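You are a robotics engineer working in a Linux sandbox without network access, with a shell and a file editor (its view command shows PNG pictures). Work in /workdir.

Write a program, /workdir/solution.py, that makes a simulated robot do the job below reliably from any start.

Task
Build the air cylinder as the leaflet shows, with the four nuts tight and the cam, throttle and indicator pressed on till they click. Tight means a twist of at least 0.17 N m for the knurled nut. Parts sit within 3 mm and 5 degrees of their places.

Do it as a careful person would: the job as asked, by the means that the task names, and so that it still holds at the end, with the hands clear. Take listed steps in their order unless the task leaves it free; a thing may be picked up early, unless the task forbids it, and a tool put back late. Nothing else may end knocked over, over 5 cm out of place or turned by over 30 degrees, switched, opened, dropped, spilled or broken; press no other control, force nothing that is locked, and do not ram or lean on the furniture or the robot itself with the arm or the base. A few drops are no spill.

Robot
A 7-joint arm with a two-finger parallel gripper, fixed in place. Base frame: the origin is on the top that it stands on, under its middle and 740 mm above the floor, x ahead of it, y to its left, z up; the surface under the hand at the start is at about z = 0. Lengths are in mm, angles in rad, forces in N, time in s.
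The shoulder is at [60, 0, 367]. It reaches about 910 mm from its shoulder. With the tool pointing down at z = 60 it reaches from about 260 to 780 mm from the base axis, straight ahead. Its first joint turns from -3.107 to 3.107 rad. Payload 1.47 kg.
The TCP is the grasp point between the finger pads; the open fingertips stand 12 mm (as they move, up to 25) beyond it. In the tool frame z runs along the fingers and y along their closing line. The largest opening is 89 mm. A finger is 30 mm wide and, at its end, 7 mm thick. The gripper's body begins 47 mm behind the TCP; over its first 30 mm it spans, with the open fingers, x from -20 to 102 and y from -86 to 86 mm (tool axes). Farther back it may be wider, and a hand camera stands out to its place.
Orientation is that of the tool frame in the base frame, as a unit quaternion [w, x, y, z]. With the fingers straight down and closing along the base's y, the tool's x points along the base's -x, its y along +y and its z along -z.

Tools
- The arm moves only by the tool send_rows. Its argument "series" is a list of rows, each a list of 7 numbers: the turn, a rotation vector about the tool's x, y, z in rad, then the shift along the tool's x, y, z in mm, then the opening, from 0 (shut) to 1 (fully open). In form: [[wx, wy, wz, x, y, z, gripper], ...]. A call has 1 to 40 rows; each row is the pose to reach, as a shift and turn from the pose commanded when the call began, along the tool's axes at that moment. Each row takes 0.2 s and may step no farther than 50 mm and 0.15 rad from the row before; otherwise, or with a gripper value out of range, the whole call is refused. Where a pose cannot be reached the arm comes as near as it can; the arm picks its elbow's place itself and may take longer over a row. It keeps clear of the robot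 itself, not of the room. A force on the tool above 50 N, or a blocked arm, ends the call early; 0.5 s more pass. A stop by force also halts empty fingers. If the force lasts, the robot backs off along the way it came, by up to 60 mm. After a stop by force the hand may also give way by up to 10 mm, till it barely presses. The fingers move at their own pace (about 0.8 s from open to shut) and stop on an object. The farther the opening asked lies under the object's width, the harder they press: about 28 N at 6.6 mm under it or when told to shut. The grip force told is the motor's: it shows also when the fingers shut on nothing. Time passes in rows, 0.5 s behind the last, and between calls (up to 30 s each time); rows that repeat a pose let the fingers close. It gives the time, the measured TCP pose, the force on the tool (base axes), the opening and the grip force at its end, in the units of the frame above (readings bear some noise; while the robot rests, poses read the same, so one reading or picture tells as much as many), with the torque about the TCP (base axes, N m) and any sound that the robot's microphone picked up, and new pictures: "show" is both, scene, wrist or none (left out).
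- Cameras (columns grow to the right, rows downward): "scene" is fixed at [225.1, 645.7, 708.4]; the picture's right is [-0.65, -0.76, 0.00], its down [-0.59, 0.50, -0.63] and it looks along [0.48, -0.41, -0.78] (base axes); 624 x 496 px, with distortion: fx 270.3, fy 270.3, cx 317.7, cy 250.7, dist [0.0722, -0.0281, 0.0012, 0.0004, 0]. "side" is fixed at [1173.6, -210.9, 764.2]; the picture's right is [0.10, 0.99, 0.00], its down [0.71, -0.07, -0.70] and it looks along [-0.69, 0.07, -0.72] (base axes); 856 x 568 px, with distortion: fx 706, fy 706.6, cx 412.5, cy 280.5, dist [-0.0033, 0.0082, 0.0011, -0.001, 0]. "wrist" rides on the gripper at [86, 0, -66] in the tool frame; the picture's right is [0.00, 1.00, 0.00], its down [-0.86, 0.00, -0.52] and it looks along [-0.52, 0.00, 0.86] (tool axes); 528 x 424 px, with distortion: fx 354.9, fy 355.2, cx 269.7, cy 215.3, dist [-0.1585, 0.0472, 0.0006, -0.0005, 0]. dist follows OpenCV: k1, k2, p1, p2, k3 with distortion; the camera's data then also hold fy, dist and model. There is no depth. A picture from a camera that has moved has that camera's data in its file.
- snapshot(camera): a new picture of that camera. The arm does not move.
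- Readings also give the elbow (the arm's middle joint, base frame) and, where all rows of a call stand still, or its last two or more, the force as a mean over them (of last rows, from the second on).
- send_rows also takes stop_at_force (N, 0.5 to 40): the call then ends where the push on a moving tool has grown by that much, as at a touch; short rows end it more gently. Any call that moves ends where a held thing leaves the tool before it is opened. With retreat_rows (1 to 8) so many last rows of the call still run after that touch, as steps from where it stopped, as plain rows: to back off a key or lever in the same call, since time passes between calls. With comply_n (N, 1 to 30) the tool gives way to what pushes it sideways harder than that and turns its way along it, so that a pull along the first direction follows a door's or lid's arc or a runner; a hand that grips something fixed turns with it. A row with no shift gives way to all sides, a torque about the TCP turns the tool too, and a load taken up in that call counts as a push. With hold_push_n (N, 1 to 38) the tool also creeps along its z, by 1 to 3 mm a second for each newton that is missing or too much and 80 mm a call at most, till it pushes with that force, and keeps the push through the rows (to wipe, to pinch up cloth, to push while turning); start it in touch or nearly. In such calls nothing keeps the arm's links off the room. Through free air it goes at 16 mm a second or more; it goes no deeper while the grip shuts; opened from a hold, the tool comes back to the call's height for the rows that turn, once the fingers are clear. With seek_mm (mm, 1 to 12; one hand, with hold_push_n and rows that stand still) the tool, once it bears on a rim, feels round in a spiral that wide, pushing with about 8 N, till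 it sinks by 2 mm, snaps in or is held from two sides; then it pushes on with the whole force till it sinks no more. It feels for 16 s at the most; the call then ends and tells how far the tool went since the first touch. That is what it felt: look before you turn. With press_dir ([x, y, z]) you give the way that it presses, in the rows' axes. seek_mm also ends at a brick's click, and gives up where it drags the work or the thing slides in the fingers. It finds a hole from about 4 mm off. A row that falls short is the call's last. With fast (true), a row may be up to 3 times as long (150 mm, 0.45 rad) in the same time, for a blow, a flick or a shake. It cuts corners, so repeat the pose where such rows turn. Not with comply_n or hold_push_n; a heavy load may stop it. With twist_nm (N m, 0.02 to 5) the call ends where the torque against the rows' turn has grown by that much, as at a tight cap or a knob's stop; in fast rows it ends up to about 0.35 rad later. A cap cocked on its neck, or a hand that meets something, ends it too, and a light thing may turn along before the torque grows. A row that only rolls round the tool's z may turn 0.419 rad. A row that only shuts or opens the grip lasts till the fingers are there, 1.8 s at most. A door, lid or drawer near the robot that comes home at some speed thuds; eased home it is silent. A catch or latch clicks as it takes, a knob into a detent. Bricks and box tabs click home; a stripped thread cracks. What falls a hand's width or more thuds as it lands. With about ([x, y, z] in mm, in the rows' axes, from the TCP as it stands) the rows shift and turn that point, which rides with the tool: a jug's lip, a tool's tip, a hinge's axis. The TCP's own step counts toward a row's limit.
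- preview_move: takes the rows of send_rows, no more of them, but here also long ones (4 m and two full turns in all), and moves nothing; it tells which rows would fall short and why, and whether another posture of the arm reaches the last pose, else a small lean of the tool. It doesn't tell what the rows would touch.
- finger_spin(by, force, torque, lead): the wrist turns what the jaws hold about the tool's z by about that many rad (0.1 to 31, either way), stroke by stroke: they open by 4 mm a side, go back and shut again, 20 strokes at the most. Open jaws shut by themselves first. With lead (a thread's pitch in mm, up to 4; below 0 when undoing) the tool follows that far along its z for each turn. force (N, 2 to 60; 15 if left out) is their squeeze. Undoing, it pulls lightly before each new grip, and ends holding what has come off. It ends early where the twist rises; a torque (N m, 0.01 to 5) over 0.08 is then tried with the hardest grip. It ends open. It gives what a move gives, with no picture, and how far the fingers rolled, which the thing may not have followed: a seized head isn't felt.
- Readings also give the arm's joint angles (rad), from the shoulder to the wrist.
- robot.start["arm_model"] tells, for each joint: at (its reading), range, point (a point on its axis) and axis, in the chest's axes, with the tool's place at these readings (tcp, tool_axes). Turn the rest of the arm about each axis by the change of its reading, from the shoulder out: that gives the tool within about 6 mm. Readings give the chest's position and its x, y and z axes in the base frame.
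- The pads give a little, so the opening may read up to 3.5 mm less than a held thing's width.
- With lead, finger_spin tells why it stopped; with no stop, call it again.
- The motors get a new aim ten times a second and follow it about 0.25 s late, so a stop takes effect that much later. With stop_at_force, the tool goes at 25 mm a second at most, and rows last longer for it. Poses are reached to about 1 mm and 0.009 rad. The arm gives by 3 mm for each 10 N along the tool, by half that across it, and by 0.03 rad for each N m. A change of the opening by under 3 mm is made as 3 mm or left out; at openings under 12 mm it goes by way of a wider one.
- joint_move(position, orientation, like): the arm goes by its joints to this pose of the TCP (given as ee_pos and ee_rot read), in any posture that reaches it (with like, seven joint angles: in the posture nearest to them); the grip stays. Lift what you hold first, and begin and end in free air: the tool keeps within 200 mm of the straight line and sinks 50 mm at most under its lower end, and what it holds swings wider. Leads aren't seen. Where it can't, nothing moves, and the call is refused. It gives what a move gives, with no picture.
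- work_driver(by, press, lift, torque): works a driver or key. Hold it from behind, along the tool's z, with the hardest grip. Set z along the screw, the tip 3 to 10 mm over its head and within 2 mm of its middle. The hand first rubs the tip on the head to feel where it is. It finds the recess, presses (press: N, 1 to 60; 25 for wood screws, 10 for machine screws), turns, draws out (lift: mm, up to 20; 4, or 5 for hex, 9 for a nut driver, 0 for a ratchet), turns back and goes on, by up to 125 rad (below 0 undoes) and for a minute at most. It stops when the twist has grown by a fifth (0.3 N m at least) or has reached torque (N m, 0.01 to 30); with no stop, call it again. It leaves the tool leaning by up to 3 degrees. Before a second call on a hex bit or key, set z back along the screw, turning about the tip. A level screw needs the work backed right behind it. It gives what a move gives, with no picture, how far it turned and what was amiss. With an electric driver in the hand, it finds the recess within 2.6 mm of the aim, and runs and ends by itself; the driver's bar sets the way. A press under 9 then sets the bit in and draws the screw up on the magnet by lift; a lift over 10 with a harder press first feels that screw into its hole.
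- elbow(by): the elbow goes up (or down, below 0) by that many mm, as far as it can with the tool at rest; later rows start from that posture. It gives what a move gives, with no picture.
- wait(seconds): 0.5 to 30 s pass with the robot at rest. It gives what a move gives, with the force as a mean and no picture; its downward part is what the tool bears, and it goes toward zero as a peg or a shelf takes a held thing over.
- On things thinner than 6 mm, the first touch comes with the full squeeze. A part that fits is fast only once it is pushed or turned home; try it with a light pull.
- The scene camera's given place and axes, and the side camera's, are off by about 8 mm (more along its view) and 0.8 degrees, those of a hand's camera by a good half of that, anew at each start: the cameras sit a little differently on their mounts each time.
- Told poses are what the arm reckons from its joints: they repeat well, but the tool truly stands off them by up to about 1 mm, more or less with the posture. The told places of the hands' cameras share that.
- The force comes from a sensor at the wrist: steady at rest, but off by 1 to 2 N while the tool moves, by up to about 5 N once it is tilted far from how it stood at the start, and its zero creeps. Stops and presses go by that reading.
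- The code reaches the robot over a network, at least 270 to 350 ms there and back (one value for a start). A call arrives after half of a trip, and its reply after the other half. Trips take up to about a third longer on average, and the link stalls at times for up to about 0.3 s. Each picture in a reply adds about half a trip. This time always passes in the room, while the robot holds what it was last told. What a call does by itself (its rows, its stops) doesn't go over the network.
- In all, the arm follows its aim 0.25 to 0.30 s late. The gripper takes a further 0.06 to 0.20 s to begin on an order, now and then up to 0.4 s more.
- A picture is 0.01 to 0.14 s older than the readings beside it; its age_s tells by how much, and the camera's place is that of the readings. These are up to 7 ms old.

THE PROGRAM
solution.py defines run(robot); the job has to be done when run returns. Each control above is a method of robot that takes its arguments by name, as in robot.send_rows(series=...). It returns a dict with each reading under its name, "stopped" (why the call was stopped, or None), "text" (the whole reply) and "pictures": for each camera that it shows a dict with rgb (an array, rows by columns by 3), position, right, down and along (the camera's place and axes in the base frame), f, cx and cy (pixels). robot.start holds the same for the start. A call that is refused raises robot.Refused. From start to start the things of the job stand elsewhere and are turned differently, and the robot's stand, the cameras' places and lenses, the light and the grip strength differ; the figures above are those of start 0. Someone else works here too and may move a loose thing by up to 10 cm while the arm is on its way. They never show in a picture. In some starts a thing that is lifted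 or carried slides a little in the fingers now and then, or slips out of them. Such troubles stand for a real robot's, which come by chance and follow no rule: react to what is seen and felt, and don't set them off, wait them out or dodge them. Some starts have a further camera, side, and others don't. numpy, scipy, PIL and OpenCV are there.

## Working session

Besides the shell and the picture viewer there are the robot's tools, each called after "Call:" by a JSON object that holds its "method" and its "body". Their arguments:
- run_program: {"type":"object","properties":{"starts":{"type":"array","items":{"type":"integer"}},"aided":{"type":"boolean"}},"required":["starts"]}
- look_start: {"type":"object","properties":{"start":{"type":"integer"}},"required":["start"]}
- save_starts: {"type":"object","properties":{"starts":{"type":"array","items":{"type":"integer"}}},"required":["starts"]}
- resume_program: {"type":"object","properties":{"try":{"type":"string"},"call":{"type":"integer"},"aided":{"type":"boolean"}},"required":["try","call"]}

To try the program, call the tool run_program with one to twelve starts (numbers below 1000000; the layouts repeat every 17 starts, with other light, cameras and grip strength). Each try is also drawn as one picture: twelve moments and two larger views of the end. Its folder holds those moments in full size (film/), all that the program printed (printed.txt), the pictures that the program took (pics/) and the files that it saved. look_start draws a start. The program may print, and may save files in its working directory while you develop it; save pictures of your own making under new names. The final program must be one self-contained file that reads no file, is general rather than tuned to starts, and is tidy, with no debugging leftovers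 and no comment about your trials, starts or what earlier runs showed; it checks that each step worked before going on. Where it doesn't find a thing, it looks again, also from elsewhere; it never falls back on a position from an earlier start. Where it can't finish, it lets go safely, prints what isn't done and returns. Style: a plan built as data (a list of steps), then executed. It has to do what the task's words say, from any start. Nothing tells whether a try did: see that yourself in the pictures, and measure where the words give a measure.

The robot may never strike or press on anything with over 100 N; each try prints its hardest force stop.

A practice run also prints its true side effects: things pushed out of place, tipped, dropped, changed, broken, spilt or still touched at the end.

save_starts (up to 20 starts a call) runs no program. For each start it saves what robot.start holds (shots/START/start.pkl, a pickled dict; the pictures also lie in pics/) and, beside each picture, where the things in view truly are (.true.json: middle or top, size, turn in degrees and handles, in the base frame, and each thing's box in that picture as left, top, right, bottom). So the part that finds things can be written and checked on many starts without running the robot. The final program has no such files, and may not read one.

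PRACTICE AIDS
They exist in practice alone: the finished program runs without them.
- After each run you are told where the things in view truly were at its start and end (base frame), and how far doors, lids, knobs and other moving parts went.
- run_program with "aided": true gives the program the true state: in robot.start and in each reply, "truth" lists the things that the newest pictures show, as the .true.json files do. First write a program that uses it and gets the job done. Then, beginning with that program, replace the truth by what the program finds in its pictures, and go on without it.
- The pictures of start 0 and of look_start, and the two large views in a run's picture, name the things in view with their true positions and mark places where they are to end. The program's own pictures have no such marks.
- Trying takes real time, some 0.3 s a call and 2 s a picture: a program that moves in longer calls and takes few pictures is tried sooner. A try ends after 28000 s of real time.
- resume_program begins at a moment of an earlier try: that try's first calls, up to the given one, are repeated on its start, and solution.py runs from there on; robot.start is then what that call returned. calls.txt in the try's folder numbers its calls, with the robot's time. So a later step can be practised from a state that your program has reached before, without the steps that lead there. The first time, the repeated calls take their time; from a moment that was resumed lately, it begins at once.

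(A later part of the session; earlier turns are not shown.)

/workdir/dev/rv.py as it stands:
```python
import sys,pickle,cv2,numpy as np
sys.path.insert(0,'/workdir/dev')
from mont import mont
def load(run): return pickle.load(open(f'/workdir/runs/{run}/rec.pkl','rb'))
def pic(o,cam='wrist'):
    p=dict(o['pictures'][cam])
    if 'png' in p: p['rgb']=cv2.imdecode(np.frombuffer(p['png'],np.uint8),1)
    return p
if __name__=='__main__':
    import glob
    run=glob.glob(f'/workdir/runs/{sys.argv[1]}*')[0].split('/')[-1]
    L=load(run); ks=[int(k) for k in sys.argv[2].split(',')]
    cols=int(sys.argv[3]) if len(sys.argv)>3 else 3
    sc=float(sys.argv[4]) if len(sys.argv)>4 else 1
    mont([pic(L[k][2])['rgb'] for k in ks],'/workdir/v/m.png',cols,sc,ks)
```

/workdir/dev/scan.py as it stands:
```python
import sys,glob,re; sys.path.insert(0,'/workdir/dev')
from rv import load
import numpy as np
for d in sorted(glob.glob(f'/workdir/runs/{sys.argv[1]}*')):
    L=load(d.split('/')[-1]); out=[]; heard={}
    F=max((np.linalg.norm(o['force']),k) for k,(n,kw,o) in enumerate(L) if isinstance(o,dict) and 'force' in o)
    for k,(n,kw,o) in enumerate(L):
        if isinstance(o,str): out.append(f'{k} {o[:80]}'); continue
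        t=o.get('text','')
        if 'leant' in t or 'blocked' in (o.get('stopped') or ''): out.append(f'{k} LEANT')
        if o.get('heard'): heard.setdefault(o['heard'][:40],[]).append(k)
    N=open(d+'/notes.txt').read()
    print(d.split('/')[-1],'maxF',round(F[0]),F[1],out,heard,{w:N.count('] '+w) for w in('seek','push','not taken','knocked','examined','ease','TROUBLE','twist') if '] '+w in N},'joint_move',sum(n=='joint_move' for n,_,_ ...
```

```bash
cd /workdir; python dev/scan.py 026 | cut -c1-330; w(){ awk -F'[][ ]' -v a=$2 -v b=$3 '$2>=a && $2<=b' runs/026_start$1/notes.txt | grep -v "\] \(base\|refind\|held\)" | cut -c1-230; echo; }; w 252 200 256; w 248 355 426
```

```text
026_start238 maxF 8 798 [] {'thud': [236], 'snap': [871, 914, 962]} {'seek': 3, 'push': 5, 'not taken': 9, 'knocked': 1, 'examined': 20, 'TROUBLE': 13} joint_move 10
026_start239 maxF 5 83 [] {'thud': [40, 693], 'snap': [631, 680, 740]} {'seek': 1, 'push': 4, 'knocked': 2, 'examined': 15, 'TROUBLE': 13} joint_move 12
026_start241 maxF 7 397 [] {'thud': [464, 554], 'snap': [618, 680, 720]} {'seek': 2, 'push': 5, 'not taken': 2, 'examined': 14, 'ease': 1, 'TROUBLE': 11} joint_move 6
026_start243 maxF 7 438 [] {'thud': [89, 126, 237, 388, 622, 694], 'snap': [783, 852]} {'seek': 10, 'push': 11, 'not taken': 7, 'examined': 21, 'ease': 3, 'TROUBLE': 15} joint_move 9
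026_start244 maxF 21 1074 [] {'thud': [57, 260, 295]} {'not taken': 7, 'knocked': 14, 'examined': 43, 'ease': 7, 'TROUBLE': 15} joint_move 10
026_start245 maxF 6 426 [] {'thud': [110, 178, 333, 492, 598], 'snap': [585, 631, 682]} {'seek': 2, 'push': 3, 'not taken': 1, 'knocked': 3, 'examined': 18, 'TROUBLE': 13} joint_move 9
026_start246 maxF 8 317 [] {'thud': [249, 456, 515, 619], 'snap': [559, 606]} {'push': 3, 'examined': 15, 'TROUBLE': 13} joint_move 6
026_start247 maxF 6 321 [] {'thud': [149, 218, 252, 493, 537], 'snap': [524, 586, 646]} {'seek': 3, 'push': 6, 'not taken': 1, 'examined': 12, 'TROUBLE': 11} joint_move 7
026_start248 maxF 6 336 [] {'thud': [224, 356]} {'push': 2, 'not taken': 1, 'examined': 12, 'ease': 1, 'TROUBLE': 10} joint_move 7
026_start249 maxF 6 584 [] {'thud': [282, 370, 765], 'snap': [859, 905, 952]} {'seek': 1, 'push': 4, 'not taken': 2, 'examined': 19, 'ease': 1, 'TROUBLE': 14} joint_move 13
026_start252 maxF 9 419 [] {'thud': [200]} {'seek': 4, 'push': 4, 'not taken': 1, 'examined': 6, 'ease': 1, 'TROUBLE': 7} joint_move 7
026_start254 maxF 5 595 [] {'thud, thud, thud': [74], 'thud, thud': [75], 'thud': [295, 383, 666, 727], 'snap': [714, 777, 834]} {'seek': 3, 'push': 3, 'knocked': 2, 'examined': 16, 'TROUBLE': 13} joint_move 6
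[201 t=440 rt=396 cpu=45] DROP nut [521.7 129.3 208.9] 7 12
[201 t=440 rt=396 cpu=45] TROUBLE the nut slipped out
[212 t=458 rt=418 cpu=52] examined nut [474.47 102.3    8.5 ] [0.82 0.69 0.46 1.  ] [(array([473.21, 102.58,   8.5 ]), 0.0, array([1.11, 0.82, 0.58, 3.  ]))]
[212 t=458 rt=420 cpu=53] move nut [425.57   0.24  33.72   2.7   -0.26] [380.12   0.3   33.72   1.    -0.26] False
[214 t=467 rt=426 cpu=53] spot nut [-1.83 -0.76 -0.  ] 0.53 0.8166666666666667
[217 t=476 rt=431 cpu=54] spot nut [-1.8   0.99 -0.  ] 0.25 0.6384159881569208
[218 t=478 rt=432 cpu=54] H [10.18  0.   32.06] [ 8.51  0.   32.62] 22.1
[226 t=496 rt=443 cpu=54] move nut [381.59   0.3   32.16  -0.9    0.  ] [525.5    0.23 152.16  -0.1    0.  ] True
[228 t=500 rt=446 cpu=54] spot nut [-0.19 -3.5  -0.  ] 0.53 0.8135245901639344
[231 t=510 rt=452 cpu=54] spot nut [ 1.28 -1.34 -0.  ] 0.34 0.6220905628438426
[232 t=512 rt=453 cpu=54] H [ 1.99  0.   32.  ] [ 0.    0.   32.16] 21.6
[240 t=526 rt=464 cpu=55] probe [-28.09  27.87 126.5 ] [-0.6 -0.1  0.4]
[241 t=528 rt=467 cpu=55] push [-28.39  27.84 126.51] [-0.5 -0.5  0.2]
[242 t=532 rt=472 cpu=55] seek [-31.28  27.85 114.13] [-0.4 -0.4  1.3] stopped in row 5: it sank and bears again, or is held from two sides; the commanded pose is now the measured one
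[244 t=536 rt=477 cpu=55] stroke 2.5 [ 0.28 -0.59 -0.  ] [-3.4 -2.2  1.9] 21.6 [ 0.5   0.45 -0.29  2.03  0.2   0.68  2.47] 
[247 t=543 rt=483 cpu=55] TROUBLE there is no nut between the fingers
[254 t=560 rt=496 cpu=55] TROUBLE there is no nut between the fingers
[254 t=560 rt=496 cpu=55] DONE screw on: nut there is no nut between the fingers

[357 t=752 rt=600 cpu=55] DROP nut [ 322.7 -330.8  209.4] 13 18
[357 t=752 rt=600 cpu=55] TROUBLE the nut slipped out
[365 t=766 rt=609 cpu=56] seated nut Fit(x=array([ 0.08, -0.11, -0.61]), match=0.13638066641892058, count=79)
[365 t=766 rt=609 cpu=56] seated nut Fit(x=array([0.13, 0.04, 2.7 ]), match=0.10453017753890798, count=79)
[365 t=766 rt=609 cpu=56] seated nut Fit(x=array([-0.11, -0.15,  6.22]), match=0.1013881707493263, count=79)
[367 t=769 rt=611 cpu=56] seated nut Fit(x=array([-0.67, -0.1 ,  0.36]), match=0.20828327662508253, count=71)
[367 t=769 rt=611 cpu=56] seated nut Fit(x=array([-0.61, -0.52,  2.87]), match=0.2126153354913416, count=71)
[367 t=769 rt=611 cpu=56] seated nut Fit(x=array([-0.4 , -0.7 ,  5.64]), match=0.1920250503110214, count=71)
[369 t=772 rt=614 cpu=56] seated nut Fit(x=array([0.49, 0.09, 0.33]), match=0.2783972504851106, count=77)
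[369 t=772 rt=614 cpu=56] seated nut Fit(x=array([0.5 , 0.03, 2.73]), match=0.22082221202361277, count=78)
[369 t=772 rt=614 cpu=56] seated nut Fit(x=array([0.51, 0.13, 5.8 ]), match=0.2156366201547476, count=78)
[374 t=781 rt=627 cpu=62] examined nut [ 315.45 -322.04   39.28] [0.51 0.44 0.64 1.  ] [(array([ 315.45, -322.04,   39.28]), 1.57, array([0.51, 0.44, 0.64, 1.  ]))]
[378 t=796 rt=639 cpu=65] examined nut [ 333.72 -363.86  108.71] [0.51 0.5  0.42 1.  ] []
[384 t=810 rt=649 cpu=68] examined nut [ 272.28 -263.57   18.55] [0.5  0.58 0.35 1.  ] [(array([ 327.86, -234.12,    8.5 ]), 0.0, array([0.94, 0.75, 0.43, 2.  ]))]
[386 t=818 rt=653 cpu=69] move nut [355.55  -0.72  32.16   2.4   -0.39] [410.08  -0.36  32.16   0.    -0.39] False
[388 t=823 rt=657 cpu=69] spot nut [ 0.09  2.35 -0.  ] 0.67 0.784037558685446
[391 t=832 rt=661 cpu=69] spot nut [ 0.24 -1.5   0.  ] 0.24 None
[392 t=834 rt=662 cpu=69] H [11.47  0.   30.11] [12.23  0.   29.74] 22.0
[400 t=851 rt=674 cpu=69] move nut [409.19  -0.36  32.16   0.     0.  ] [423.47  -0.9  152.16  -0.52   0.  ] True
[402 t=853 rt=676 cpu=69] spot nut [-0.2   0.22 -0.  ] 0.51 0.7998137802607076
[405 t=862 rt=682 cpu=69] spot nut [ 0.08  0.16 -0.  ] 0.26 0.758471965495995
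[406 t=864 rt=683 cpu=69] H [ 0.37  0.   31.6 ] [ 0.    0.   32.16] 22.0
[414 t=879 rt=694 cpu=70] probe [ 27.96 -28.35 122.41] [ 0.8 -0.4 -0.1]
[415 t=881 rt=696 cpu=70] push [ 29.03 -27.64 118.7 ] [ 1.8 -1.9 -0.1]
[417 t=885 rt=700 cpu=70] stroke 2.08 [ 0.01 -0.52  0.  ] [ 0.1 -0.3 -0.6] 22.0 [-0.19  0.24 -0.71  2.37  0.29  0.65  2.38] 
[420 t=892 rt=704 cpu=70] TROUBLE there is no nut between the fingers
[425 t=903 rt=713 cpu=70] TROUBLE there is no nut between the fingers
[425 t=903 rt=713 cpu=70] DONE screw on: nut there is no nut between the fingers
```

```bash
cd /workdir && w(){ awk -F'[][ ]' -v a=$2 -v b=$3 '$2>=a && $2<=b' runs/026_start$1/notes.txt | grep -v "\] \(base\|refind\|held\|H \)" | cut -c1-230; echo; }; w 238 236 370; w 243 237 375
```

```text
[237 t=544 rt=429 cpu=42] DROP nut [ 486.  -298.8  174.4] 8 13
[237 t=544 rt=429 cpu=42] TROUBLE the nut slipped out
[246 t=560 rt=446 cpu=47] examined nut [ 501.45 -224.26   10.9 ] [1.09 0.85 0.79 1.  ] [(array([ 501.51, -224.44,   10.9 ]), 1.57, array([1.18, 0.88, 0.72, 3.  ]))]
[246 t=560 rt=453 cpu=50] move nut [494.88  -0.48  27.06   1.41   0.  ] [497.81  -0.42  27.06  -0.5    0.  ] False
[248 t=569 rt=459 cpu=50] spot nut [ 0.44  0.07 -0.  ] 0.78 0.8536082474226804
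[251 t=579 rt=465 cpu=51] spot nut [-0.07 -0.87 -0.  ] 0.52 0.8493947858472998
[260 t=596 rt=480 cpu=53] move nut [487.57  -0.39  28.48  -1.13   1.05] [517.58  -0.42  31.29  -0.    -0.52] False
[262 t=602 rt=483 cpu=53] spot nut [-0.68  1.25  0.  ] 0.43 0.5572192513368984
[265 t=611 rt=488 cpu=53] spot nut [-0.7  -0.73 -0.  ] 0.27 0.4370803552090102
[265 t=611 rt=488 cpu=53] not taken  48.9
[272 t=624 rt=499 cpu=55] examined nut [ 521.08 -199.35   10.9 ] [1.05 0.82 0.77 1.  ] [(array([ 520.94, -199.39,   10.9 ]), 1.57, array([1.12, 0.83, 0.67, 3.  ]))]
[272 t=624 rt=509 cpu=60] move nut [500.04  -0.41  27.06  -0.52   0.  ] [497.81  -0.42  27.06   0.5    0.  ] False
[274 t=635 rt=514 cpu=60] spot nut [-0.08 -0.3   0.  ] 0.69 0.8599801390268124
[277 t=645 rt=520 cpu=61] spot nut [-0.17  0.03 -0.  ] 0.46 0.7307969707897584
[286 t=661 rt=532 cpu=62] move nut [487.54  -0.45  28.48   1.13   1.05] [517.58  -0.42  31.29   0.    -0.52] False
[288 t=666 rt=535 cpu=62] spot nut [-0.3 -2.8  0. ] 0.45 0.47320525783619816
[291 t=675 rt=540 cpu=62] spot nut [-0.07  0.01  0.  ] 0.28 0.3861130254996554
[291 t=675 rt=540 cpu=62] not taken  48.3
[298 t=689 rt=553 cpu=64] examined nut [ 515.87 -199.02   10.9 ] [1.04 0.85 0.69 1.  ] [(array([ 515.75, -198.48,   10.9 ]), 1.57, array([1.13, 0.85, 0.66, 3.  ]))]
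[298 t=689 rt=563 cpu=70] move nut [494.89  -0.41  27.06   0.49   0.  ] [498.65  -0.42  27.06  -1.     0.  ] False
[300 t=700 rt=569 cpu=70] spot nut [ 0.19 -0.09  0.  ] 0.76 0.8564102564102564
[303 t=709 rt=572 cpu=70] spot nut [-0.26 -0.3  -0.  ] 0.59 0.912933025404157
[312 t=727 rt=588 cpu=72] move nut [497.24  -0.38  28.48  -1.63   1.05] [517.58  -0.42  31.29   0.    -0.52] False
[314 t=732 rt=592 cpu=72] spot nut [-0.5  0.9  0. ] 0.67 0.8871181938911022
[317 t=741 rt=596 cpu=72] spot nut [ 0.14 -0.61  0.  ] 0.79 0.7554811205846529
[319 t=746 rt=598 cpu=72] not taken  48.3
[326 t=758 rt=608 cpu=74] examined nut [ 486.07 -215.01   10.9 ] [1.05 0.87 0.65 1.  ] [(array([ 485.1 , -215.06,   10.9 ]), 1.57, array([1.08, 0.85, 0.56, 3.  ]))]
[326 t=758 rt=609 cpu=75] move nut [463.89  -0.43  28.48  -1.03   1.05] [487.58  -0.42  31.29   0.    -0.52] False
[328 t=767 rt=614 cpu=75] spot nut [ 0.44 -0.13 -0.  ] 0.69 0.8798955613577023
[331 t=777 rt=619 cpu=76] spot nut [ 0.39 -0.14  0.  ] 0.76 0.5181484502446982
[340 t=794 rt=632 cpu=76] TROUBLE the nut cannot be taken up rightly
[344 t=800 rt=636 cpu=76] move nut [470.11  -0.42  32.16  -0.     0.  ] [583.1   -0.78 152.16  -0.04   0.  ] True
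[346 t=804 rt=639 cpu=76] spot nut [ 0.72  4.14 -0.  ] 0.84 0.8515240904621436
[349 t=814 rt=644 cpu=77] spot nut [ 0.08 -0.41 -0.  ] 0.88 0.837528033889858
[358 t=831 rt=659 cpu=77] probe [-28.39  27.99 124.7 ] [-0.7 -1.  -0.6]
[359 t=833 rt=663 cpu=77] push [-28.21  28.13 119.6 ] [-0.4 -1.1 -0.4]
[361 t=837 rt=668 cpu=77] stroke 2.56 [ 0.25 -0.79  0.  ] [ 0.9 -1.7 -2.3] 21.3 [-0.73  0.59 -0.06  1.74  0.04  0.81  2.57] 
[365 t=848 rt=680 cpu=77] stroke 7.76 [-1.55 -0.39 -0.  ] [-1.4 -4.7 -0.1] 21.3 [-0.72  0.6  -0.07  1.75  0.05  0.8   2.58] 
[369 t=858 rt=693 cpu=77] stroke 10.0 [ 1.5 -0.9  0. ] [ 4.7 -3.5 -0.6] 21.3 [-1.2   0.66  0.49  1.74 -0.39  0.84 -0.11] 

[238 t=520 rt=452 cpu=41] DROP nut [ 375.3 -257.7  201.9] 9 14
[238 t=520 rt=452 cpu=41] TROUBLE the nut slipped out
[244 t=528 rt=460 cpu=42] seated nut Fit(x=array([-0.02,  0.24,  0.01]), match=0.1397233936521742, count=72)
[244 t=528 rt=460 cpu=42] seated nut Fit(x=array([ 0.13, -0.08,  2.17]), match=0.17258572896321614, count=75)
[244 t=528 rt=460 cpu=42] seated nut Fit(x=array([ 0.02, -0.13,  5.85]), match=0.08155109355976055, count=77)
[246 t=531 rt=462 cpu=42] seated nut Fit(x=array([ 0.34,  0.19, -0.14]), match=0.13975425505302322, count=71)
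[246 t=531 rt=462 cpu=42] seated nut Fit(x=array([-0.25,  0.36,  3.23]), match=0.126106450255488, count=71)
[246 t=531 rt=462 cpu=42] seated nut Fit(x=array([-0.01, -0.14,  6.02]), match=0.12214704970238914, count=71)
[248 t=534 rt=464 cpu=42] seated nut Fit(x=array([ 0.14,  0.01, -0.24]), match=0.19736362114930764, count=78)
[248 t=534 rt=464 cpu=42] seated nut Fit(x=array([-0.18,  0.2 ,  4.19]), match=0.15778817885961288, count=78)
[248 t=534 rt=464 cpu=42] seated nut Fit(x=array([0.36, 0.04, 5.57]), match=0.17068699078682142, count=78)
[253 t=542 rt=477 cpu=47] examined nut [ 414.25 -323.28  135.74] [0.38 0.45 0.37 1.  ] []
[259 t=563 rt=494 cpu=53] examined nut [ 137.11 -259.08    8.5 ] [0.76 0.63 0.56 1.  ] [(array([ 136.18, -257.02,    8.5 ]), 0.0, array([0.93, 0.74, 0.38, 3.  ]))]
[259 t=563 rt=497 cpu=54] ease Ease(elbow=0.52, wrist=-0.55, odd_grips=True, grasps=40)
[259 t=563 rt=497 cpu=54] move nut [263.05  -1.25  30.16   2.07   0.  ] [390.    -0.96  30.16   0.     0.  ] False
[261 t=570 rt=501 cpu=54] spot nut [-0.68 -0.3   0.  ] 0.38 0.5515515515515516
[264 t=579 rt=506 cpu=54] spot nut [ 0.91  0.77 -0.  ] 0.24 None
[266 t=583 rt=509 cpu=54] not taken  37.6
[273 t=594 rt=518 cpu=56] examined nut [ 136.7  -253.25   10.9 ] [1.05 0.83 0.73 1.  ] [(array([ 136.87, -253.34,   10.9 ]), 1.57, array([1.12, 0.85, 0.64, 3.  ]))]
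[273 t=594 rt=520 cpu=58] TROUBLE there is no way to take the nut
[284 t=614 rt=535 cpu=60] examined nut [ 137.29 -256.01   10.9 ] [1.08 0.86 0.75 1.  ] [(array([ 137.73, -253.45,   10.9 ]), 1.57, array([1.05, 0.82, 0.55, 3.  ]))]
[286 t=622 rt=557 cpu=72] ease Ease(elbow=0.52, wrist=-0.55, odd_grips=True, grasps=40)
[286 t=622 rt=557 cpu=72] move nut [260.11  -1.24  30.1    2.06   0.  ] [440.   -0.9  30.1  -1.5   0. ] False
[288 t=638 rt=564 cpu=72] spot nut [-0.56  0.19 -0.  ] 0.79 0.8309002433090025
[291 t=648 rt=568 cpu=72] spot nut [-0.94 -0.75  0.  ] 0.52 0.7937625754527163
[302 t=675 rt=599 cpu=75] move nut [443.21  -0.87  27.06   0.04   0.  ] [442.5   -0.9   27.06   0.     0.  ] False
[304 t=681 rt=602 cpu=75] spot nut [-0.58 -0.54 -0.  ] 0.83 0.7826510721247564
[307 t=692 rt=608 cpu=75] spot nut [-0.53  1.   -0.  ] 0.63 0.8831812772709242
[316 t=707 rt=621 cpu=77] move nut [440.21  -0.9   30.62   0.    -0.26] [441.45  -0.9   30.62   0.    -0.26] False
[318 t=712 rt=623 cpu=77] spot nut [-0.37 -1.68 -0.  ] 0.82 0.8324154209284028
[321 t=721 rt=630 cpu=78] spot nut [-0.79  1.68  0.  ] 0.55 0.9160164271047228
[330 t=735 rt=642 cpu=80] move nut [441.98  -0.9   30.62   0.     0.26] [443.55  -0.9   30.62   0.     0.26] False
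[332 t=740 rt=645 cpu=80] spot nut [ 0.62 -2.46 -0.  ] 0.74 0.8210023866348448
[335 t=749 rt=650 cpu=80] spot nut [-0.39  1.32  0.  ] 0.59 0.8522039757994814
[344 t=763 rt=663 cpu=83] move nut [445.52  -0.9   31.3   -0.    -0.52] [445.57  -0.9   31.3    0.    -0.52] False
[346 t=768 rt=666 cpu=83] spot nut [-0.42 -1.59 -0.  ] 0.82 0.8472222222222222
[349 t=778 rt=670 cpu=83] spot nut [-2.04  3.43  0.  ] 0.56 0.8584672435105068
[358 t=792 rt=681 cpu=86] move nut [438.69  -0.9   27.06  -0.3    0.  ] [442.5   -0.9   27.06   0.     0.  ] False
[360 t=796 rt=684 cpu=86] spot nut [ 2.81 -3.31 -0.  ] 0.78 0.8106508875739645
[363 t=806 rt=689 cpu=86] spot nut [-0.16  1.72 -0.  ] 0.67 0.7086526181353767
[372 t=820 rt=702 cpu=89] move nut [440.01  -0.9   28.95   0.3   -0.13] [442.29  -0.9   28.95   0.    -0.13] False
[374 t=825 rt=705 cpu=89] spot nut [-1.32 -2.84 -0.  ] 0.79 0.8358881875563571
[374 t=825 rt=705 cpu=89] TROUBLE the nut cannot be taken up rightly
[374 t=825 rt=705 cpu=89] DONE screw on: nut the nut cannot be taken up rightly
```

```bash
cd /workdir && ls && wc -l src/*.py && cat mk.sh && cat src/p1_geom.py src/p2_shape.py
```

```text
cache
dev
mk.sh
pics
runs
shots
solution.py
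src
src_018
start0
tab.py
v
  117 src/p1_geom.py
  176 src/p2_shape.py
  181 src/p3_view.py
  273 src/p4_find.py
  152 src/p5_arm.py
  351 src/p6_plan.py
  240 src/p7_look.py
  391 src/p8_job.py
 1881 total
#!/bin/sh
# dev build: sources + recorder + extras;   "final": sources without DEV lines
if [ "$1" = final ]; then cat src/p[1-8]*.py | grep -v '# DEV$' > /tmp/sol.py
else cat src/p[1-8]*.py dev/h_rec.py dev/stub.py "$@" > /tmp/sol.py; fi
cp /tmp/sol.py solution.py; python -c "import solution"
"""Builds the air cylinder of the leaflet, guided by the wrist camera and the force sensor.

Lengths are in mm, angles in rad, forces in N and twists in N m. A pose is a 4 x 4 matrix in the
robot's base frame. A part's own frame has its origin in the middle of its foot and z along its axis.
"""
import contextlib
import functools
import itertools
import math
from dataclasses import dataclass, field, replace

import cv2
import numpy as np
from scipy.optimize import least_squares
from scipy.spatial.transform import Rotation

# ---------------------------------------------------------------- poses

UP = np.array([0.0, 0.0, 1.0])
QUARTER = math.pi / 2


def unit(v):
    v = np.asarray(v, float)
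    return v / np.linalg.norm(v)


def wrap(angle):
    return (angle + math.pi) % math.tau - math.pi


def heading(v):
    return math.atan2(v[1], v[0])


def toward(angle):
    return np.array([math.cos(angle), math.sin(angle), 0.0])


def apart(a, b):
    """The level distance between two points."""
    return math.hypot(a[0] - b[0], a[1] - b[1])


def frame(at=(0, 0, 0), turn=(0, 0, 0)):
    """A pose from a place and a rotation vector or matrix."""
    pose = np.eye(4)
    turn = np.array(turn, float)
    pose[:3, :3] = turn if turn.ndim == 2 else cv2.Rodrigues(turn)[0]
    pose[:3, 3] = at
    return pose


def twist(x):
    return frame(x[:3], x[3:6])


def planar(x, y, yaw=0.0, z=0.0):
    return frame((x, y, z), (0, 0, yaw))


def flat(pose):
    """The pose on the table that is nearest to a pose."""
    return planar(*pose[:2, 3], heading(pose[:3, 0]))


def inverse(pose):
    back = pose[:3, :3].T
    return frame(-back @ pose[:3, 3], back)


def apply(pose, points):
    return np.asarray(points, float) @ pose[:3, :3].T + pose[:3, 3]


def rotvec(pose):
    return Rotation.from_matrix(pose[:3, :3]).as_rotvec()


def squared_up(columns):
    return Rotation.from_matrix(np.column_stack(columns)).as_matrix()


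def shifted(pose, by):
    return frame(by) @ pose


def raised(pose, by):
    return shifted(pose, UP * by)


def blend(a, b, share):
    step = inverse(a) @ b
    return a @ frame(step[:3, 3] * share, rotvec(step) * share)


def alike(a, b, shift=15, turn=0.25):
    step = inverse(a) @ b
    return np.linalg.norm(step[:3, 3]) < shift and np.linalg.norm(rotvec(step)) < turn


def tilt_of(pose):
    return math.acos(np.clip(pose[2, 2], -1, 1))


def hand_pose(at, yaw, pitch=0.0):
    """Fingers down, camera side towards yaw; a positive pitch raises the camera side."""
    x = toward(yaw) * math.cos(pitch) + UP * math.sin(pitch)
    z = toward(yaw) * math.sin(pitch) - UP * math.cos(pitch)
    return frame(at, np.column_stack([x, np.cross(z, x), z]))


def yaw_and_pitch(pose):
    yaw = heading(pose[:3, 1]) + QUARTER
    return wrap(yaw), math.atan2(pose[:3, 2] @ toward(yaw), -pose[2, 2])


# ---------------------------------------------------------------- shapes

def circle(x, y, z, r, count):
    a = np.linspace(0, math.tau, count, endpoint=False)
    return np.c_[x + r * np.cos(a), y + r * np.sin(a), z + 0 * a]


class Shape:
    """The edges of a thing that show in pictures, and the solids that it is made of."""

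    def __init__(self, rings=(), walls=(), lines=(), cylinders=(), boxes=()):
        self.cylinders = np.reshape(cylinders, (-1, 5)).astype(float)  # x, y, z0, z1, r
        self.boxes = np.reshape(boxes, (-1, 3, 2)).astype(float)       # low and high of x, y, z
        self.hulls = [np.vstack([circle(x, y, z, r, 16) for z in (z0, z1)]) for x, y, z0, z1, r in self.cylinders]
        self.hulls += [np.array(list(itertools.product(*box))) for box in self.boxes]
        self.corners = np.vstack(self.hulls)
        points, tangents = [np.zeros((0, 3))], [np.zeros((0, 3))]
        for x, y, z, r in rings:
            points.append(circle(x, y, z, r, int(10 + 2 * r)))
            tangents.append(np.cross(UP, points[-1] - (x, y, z)) / r)
        for a, b in np.array(list(lines), float):
            count = int(3 + min(np.linalg.norm(b - a) / 5, 25))
            points.append(np.linspace(a, b, count + 2)[1:-1])
            tangents.append(np.tile(unit(b - a), (count, 1)))
        levels = [(x, y, z, r, side) for x, y, z0, z1, r in walls for side in (-1, 1)
                  for z in np.linspace(z0, z1, int(5 + (z1 - z0) / 6))[1:-1]]
        self.levels = np.reshape(levels, (-1, 5))
        self.points = np.vstack(points)
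        self.tangents = np.vstack(tangents + [np.tile(UP, (len(levels), 1))])

    def edges(self, eye):
        """Points on the edges, with the outlines of round walls as seen from eye."""
        x, y, z, r, side = self.levels.T
        dx, dy = eye[0] - x, eye[1] - y
        a = np.arctan2(dy, dx) + side * np.arccos(r / np.maximum(np.hypot(dx, dy), r))
        return np.vstack([self.points, np.c_[x + r * np.cos(a), y + r * np.sin(a), z]])

    def hides(self, eye, points, grow):
        """Which points lie behind the solids, these grown by a margin."""
        ray = points - eye
        ray[np.abs(ray) < 1e-9] = 1e-9
        hidden = np.zeros(len(points), bool)
        for x, y, z0, z1, r in self.cylinders:
            off = eye[:2] - (x, y)
            a, b = (ray[:, :2] ** 2).sum(1), ray[:, :2] @ off
            root = np.sqrt(np.maximum(b * b - a * (off @ off - (r + grow) ** 2), 0))
            ends = (np.array([[z0 - grow], [z1 + grow]]) - eye[2]) / ray[:, 2]
            hidden |= (np.maximum(np.maximum((-b - root) / a, ends.min(0)), 0)
                       < np.minimum(np.minimum((root - b) / a, ends.max(0)), 1))
        for box in self.boxes:
            ends = ((box + (-grow, grow)).T - eye)[:, None] / ray
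            hidden |= np.maximum(ends.min(0).max(1), 0) < np.minimum(ends.max(0).min(1), 1)
        return hidden


def rectangle(x0, x1, y0, y1, z):
    corners = [(x0, y0, z), (x1, y0, z), (x1, y1, z), (x0, y1, z)]
    return list(zip(corners, corners[1:] + corners[:1]))


def turned(steps, rings=()):
    """A turned part from its steps (z0, z1, radius) and further rings (z, radius)."""
    rings = [(z, r) for z0, z1, r in steps for z in (z0, z1)] + list(rings)
    steps = [(0, 0, *step) for step in steps]
    return Shape(rings=[(0, 0, z, r) for z, r in rings], walls=steps, cylinders=steps)


# In the frame of the cylinder's base, z is the cylinder's axis and the ports lie towards -y.
AXIS = (0, 0)
RODS = [(-28, 28), (28, -28), (28, 28), (-28, -28)]
THROTTLE_PORT, INDICATOR_PORT = (-22, -62), (22, -62)
PORTS = [THROTTLE_PORT, INDICATOR_PORT]
BLOCK_TOP, PORT_TOP, ROD_TOP = 29, 46, 126

BASE = Shape(
    rings=[(*port, PORT_TOP, 8) for port in PORTS] + [(*rod, ROD_TOP, 2.2) for rod in RODS]
    + [(*THROTTLE_PORT, PORT_TOP, 4.8), (*INDICATOR_PORT, PORT_TOP, 3.8), (*AXIS, 32.6, 19.3)],
    walls=[(*rod, BLOCK_TOP, 113, 2.7) for rod in RODS] + [(*port, BLOCK_TOP, 41, 8.5) for port in PORTS],
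    lines=rectangle(-54.5, 54.5, -84.5, 54.5, 7.6) + rectangle(-38, 38, -78, 38, 27.8),
    cylinders=[(*rod, BLOCK_TOP, ROD_TOP, 2.8) for rod in RODS]
    + [(*port, BLOCK_TOP, PORT_TOP, 8) for port in PORTS] + [(*AXIS, BLOCK_TOP, 32.6, 19.3)],
    boxes=[(-54.5, 54.5, -84.5, 54.5, 0, 7.6), (-38, 38, -78, 38, 7.6, 27.8)])

CAP = Shape(
    rings=[(*AXIS, 35, 14), (*AXIS, 35, 8.3), (*AXIS, 19, 14)] + [(*rod, 19, 3.65) for rod in RODS],
    walls=[(*AXIS, 19, 35, 14)],
    lines=rectangle(-38, 38, -38, 38, 5) + rectangle(-38, 38, -38, 38, 19),
    cylinders=[(*AXIS, 19, 35, 14), (*AXIS, 0, 5, 19.5)], boxes=[(-38, 38, -38, 38, 5, 19)])

HOLDER = Shape(lines=rectangle(-45, 45, -16, 16, 18) + rectangle(-45, 45, -16, 16, 0),
               boxes=[(-45, 45, -16, 16, 0, 18)])

# The leaflet stands on its x axis and leans back along y, towards the wall.
LEAFLET = Shape(boxes=[(-212, 212, 15 * k, 195, 0, 30 * (k + 1)) for k in range(9)])
SHEET = Shape(lines=itertools.pairwise([(-210, 133, 265), (-210, 0, 1), (0, 0, 1), (210, 0, 1), (210, 133, 265), (-210, 133, 265)]),
              boxes=[(-200, 200, 140, 190, 0, 2)])
WALL = Shape(boxes=[(-1500, 1500, 0, 900, 0, 900)])

# The robot and a post stand on a plate that overhangs a round pedestal.
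PEDESTAL = Shape(cylinders=[(0, 0, 0, 70, 112), (60, 0, 100, 370, 62), (-105, 165, 100, 1200, 28)])
PLATE = Shape(boxes=[(-135, 135, -140, 220, 68, 100)])


@dataclass(frozen=True)
class Grip:
    station: float          # the place on the part's axis that comes between the pads
    width: float


@dataclass(frozen=True)
class Kind:
    shape: Shape
    height: float
    colours: tuple          # of the shape's solids; it is first looked for by the first
    tilts: tuple = (0,)     # of its axis, in degrees, at which it can rest: the usual first, on its side last
    grips: tuple = ()
    tips: float = None      # where the fingertips are when it is set in place from straight above
    count: int = 1

    def resting(self, at, yaw, tilt):
        """Its pose when it rests on the level of at, with its middle above at and leaning towards yaw."""
        pose = planar(0, 0, yaw) @ frame(turn=(0, tilt, 0))
        x, y, _ = apply(pose, UP * self.height / 2)
        return shifted(pose, np.subtract(at, (x, y, apply(pose, self.shape.corners)[:, 2].min())))


KINDS = {
    "holder": Kind(HOLDER, 18, ("grey",)),
    "cap": Kind(CAP, 35, ("blue",) * 3, (0, 180, 90), (Grip(14, 76), Grip(31, 28)), 8),
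    "piston": Kind(turned([(0, 16, 19.5), (16, 118, 5), (118, 126.7, 3.4)]), 128, ("yellow", None, None), (0, 89, 98.3),
                   (Grip(50, 10), Grip(75, 10), Grip(105, 10)), 92),
    "cam": Kind(turned([(0, 14, 11), (14, 23, 6)]), 23, ("red",) * 2, (0, 180, 90), (Grip(9, 22), Grip(15, 22), Grip(3, 22)), 3),
    "sleeve": Kind(turned([(0, 20, 10)], [(20, 5.7)]), 20, ("orange",), (0, 90), (Grip(11, 20), Grip(16, 20)), 7),
    "barrel": Kind(turned([(0, 70, 23.5)], [(70, 20)]), 70, ("glass",), (0, 90), (Grip(40, 47), Grip(55, 47)), 48),
    "indicator": Kind(turned([(13.2, 33.4, 8), (0, 13.2, 2.9), (33.4, 36.7, 6.5)], [(41, 2.3)]), 41,
                      ("teal", "grey", None), (90,), (Grip(27, 16),)),
    "throttle": Kind(turned([(13.5, 35.4, 8.55), (0, 13.5, 4), (40.7, 48, 5.9)]), 48, ("grey", "grey", "brass"), (90,),
                     (Grip(28, 17),)),
    "bush": Kind(turned([(14, 24, 11), (0, 14, 7.85)], [(24, 5.5)]), 24, ("bronze",) * 2, (0, 180, 77, 90),
                 (Grip(19, 22), Grip(23, 22), Grip(15, 22)), 14),
    "spring": Kind(turned([(1, 42, 17.6)], [(42, 15.6)]), 43, ("grey",), (0, 90), (Grip(24, 36),), 26),
    "nut": Kind(turned([(5.2, 17, 10.9), (0, 5.2, 6.3)], [(17, 3.5)]), 17, ("dark",) * 2, (0, 180, 47, 90),
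                (Grip(11, 22), Grip(16, 22), Grip(6.5, 22)), 7, count=4),
}

MAX_GAP = 88.9


def fingertips(gap):
    """How far the fingertips stand beyond the TCP; the jaws swing on 55 mm links."""
    return math.sqrt(55 ** 2 - (gap / 2 - 9) ** 2) - 29.8


def finger_boxes(gap, tip):
    layers = [(16, 7, 0, 40), (11, 13, 6, 45), (14, 19, 38, 55), (10, 44, 52, 80)]
    return [(-wide, wide, *sorted((side * gap / 2, side * (gap / 2 + thick))), tip - top, tip - foot)
            for wide, thick, foot, top in layers for side in (-1, 1)]


@functools.cache
def hand_points(gap, shut_to=None):
    """Points on the hand and its camera; with shut_to the fingers are as long as they get in shutting."""
    boxes = finger_boxes(gap, fingertips(gap if shut_to is None else shut_to)) + [
        (-22, 22, -55, 55, -77, -47), (-31, 31, -55, 55, -120, -77), (-41, 41, -50, 50, -160, -120),
        (-57, -30, -22, 22, -128, -78), (68, 117, -28, 28, -110, -55), (35, 80, -10, 10, -138, -95),
        (-46, 46, -46, 46, -295, -160)]
    points = []
    for box in np.reshape(boxes, (-1, 3, 2)).astype(float):
        grid = np.array(list(itertools.product(*(np.linspace(a, b, int((b - a) / 8) + 2) for a, b in box))))
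        points.append(grid[np.isin(grid[:, 0], box[0]) | (grid[:, 2] == box[2, 1])])
    return np.vstack(points)


EMPTY_HAND = np.vstack([hand_points(gap) for gap in (0, 45, MAX_GAP)])
```

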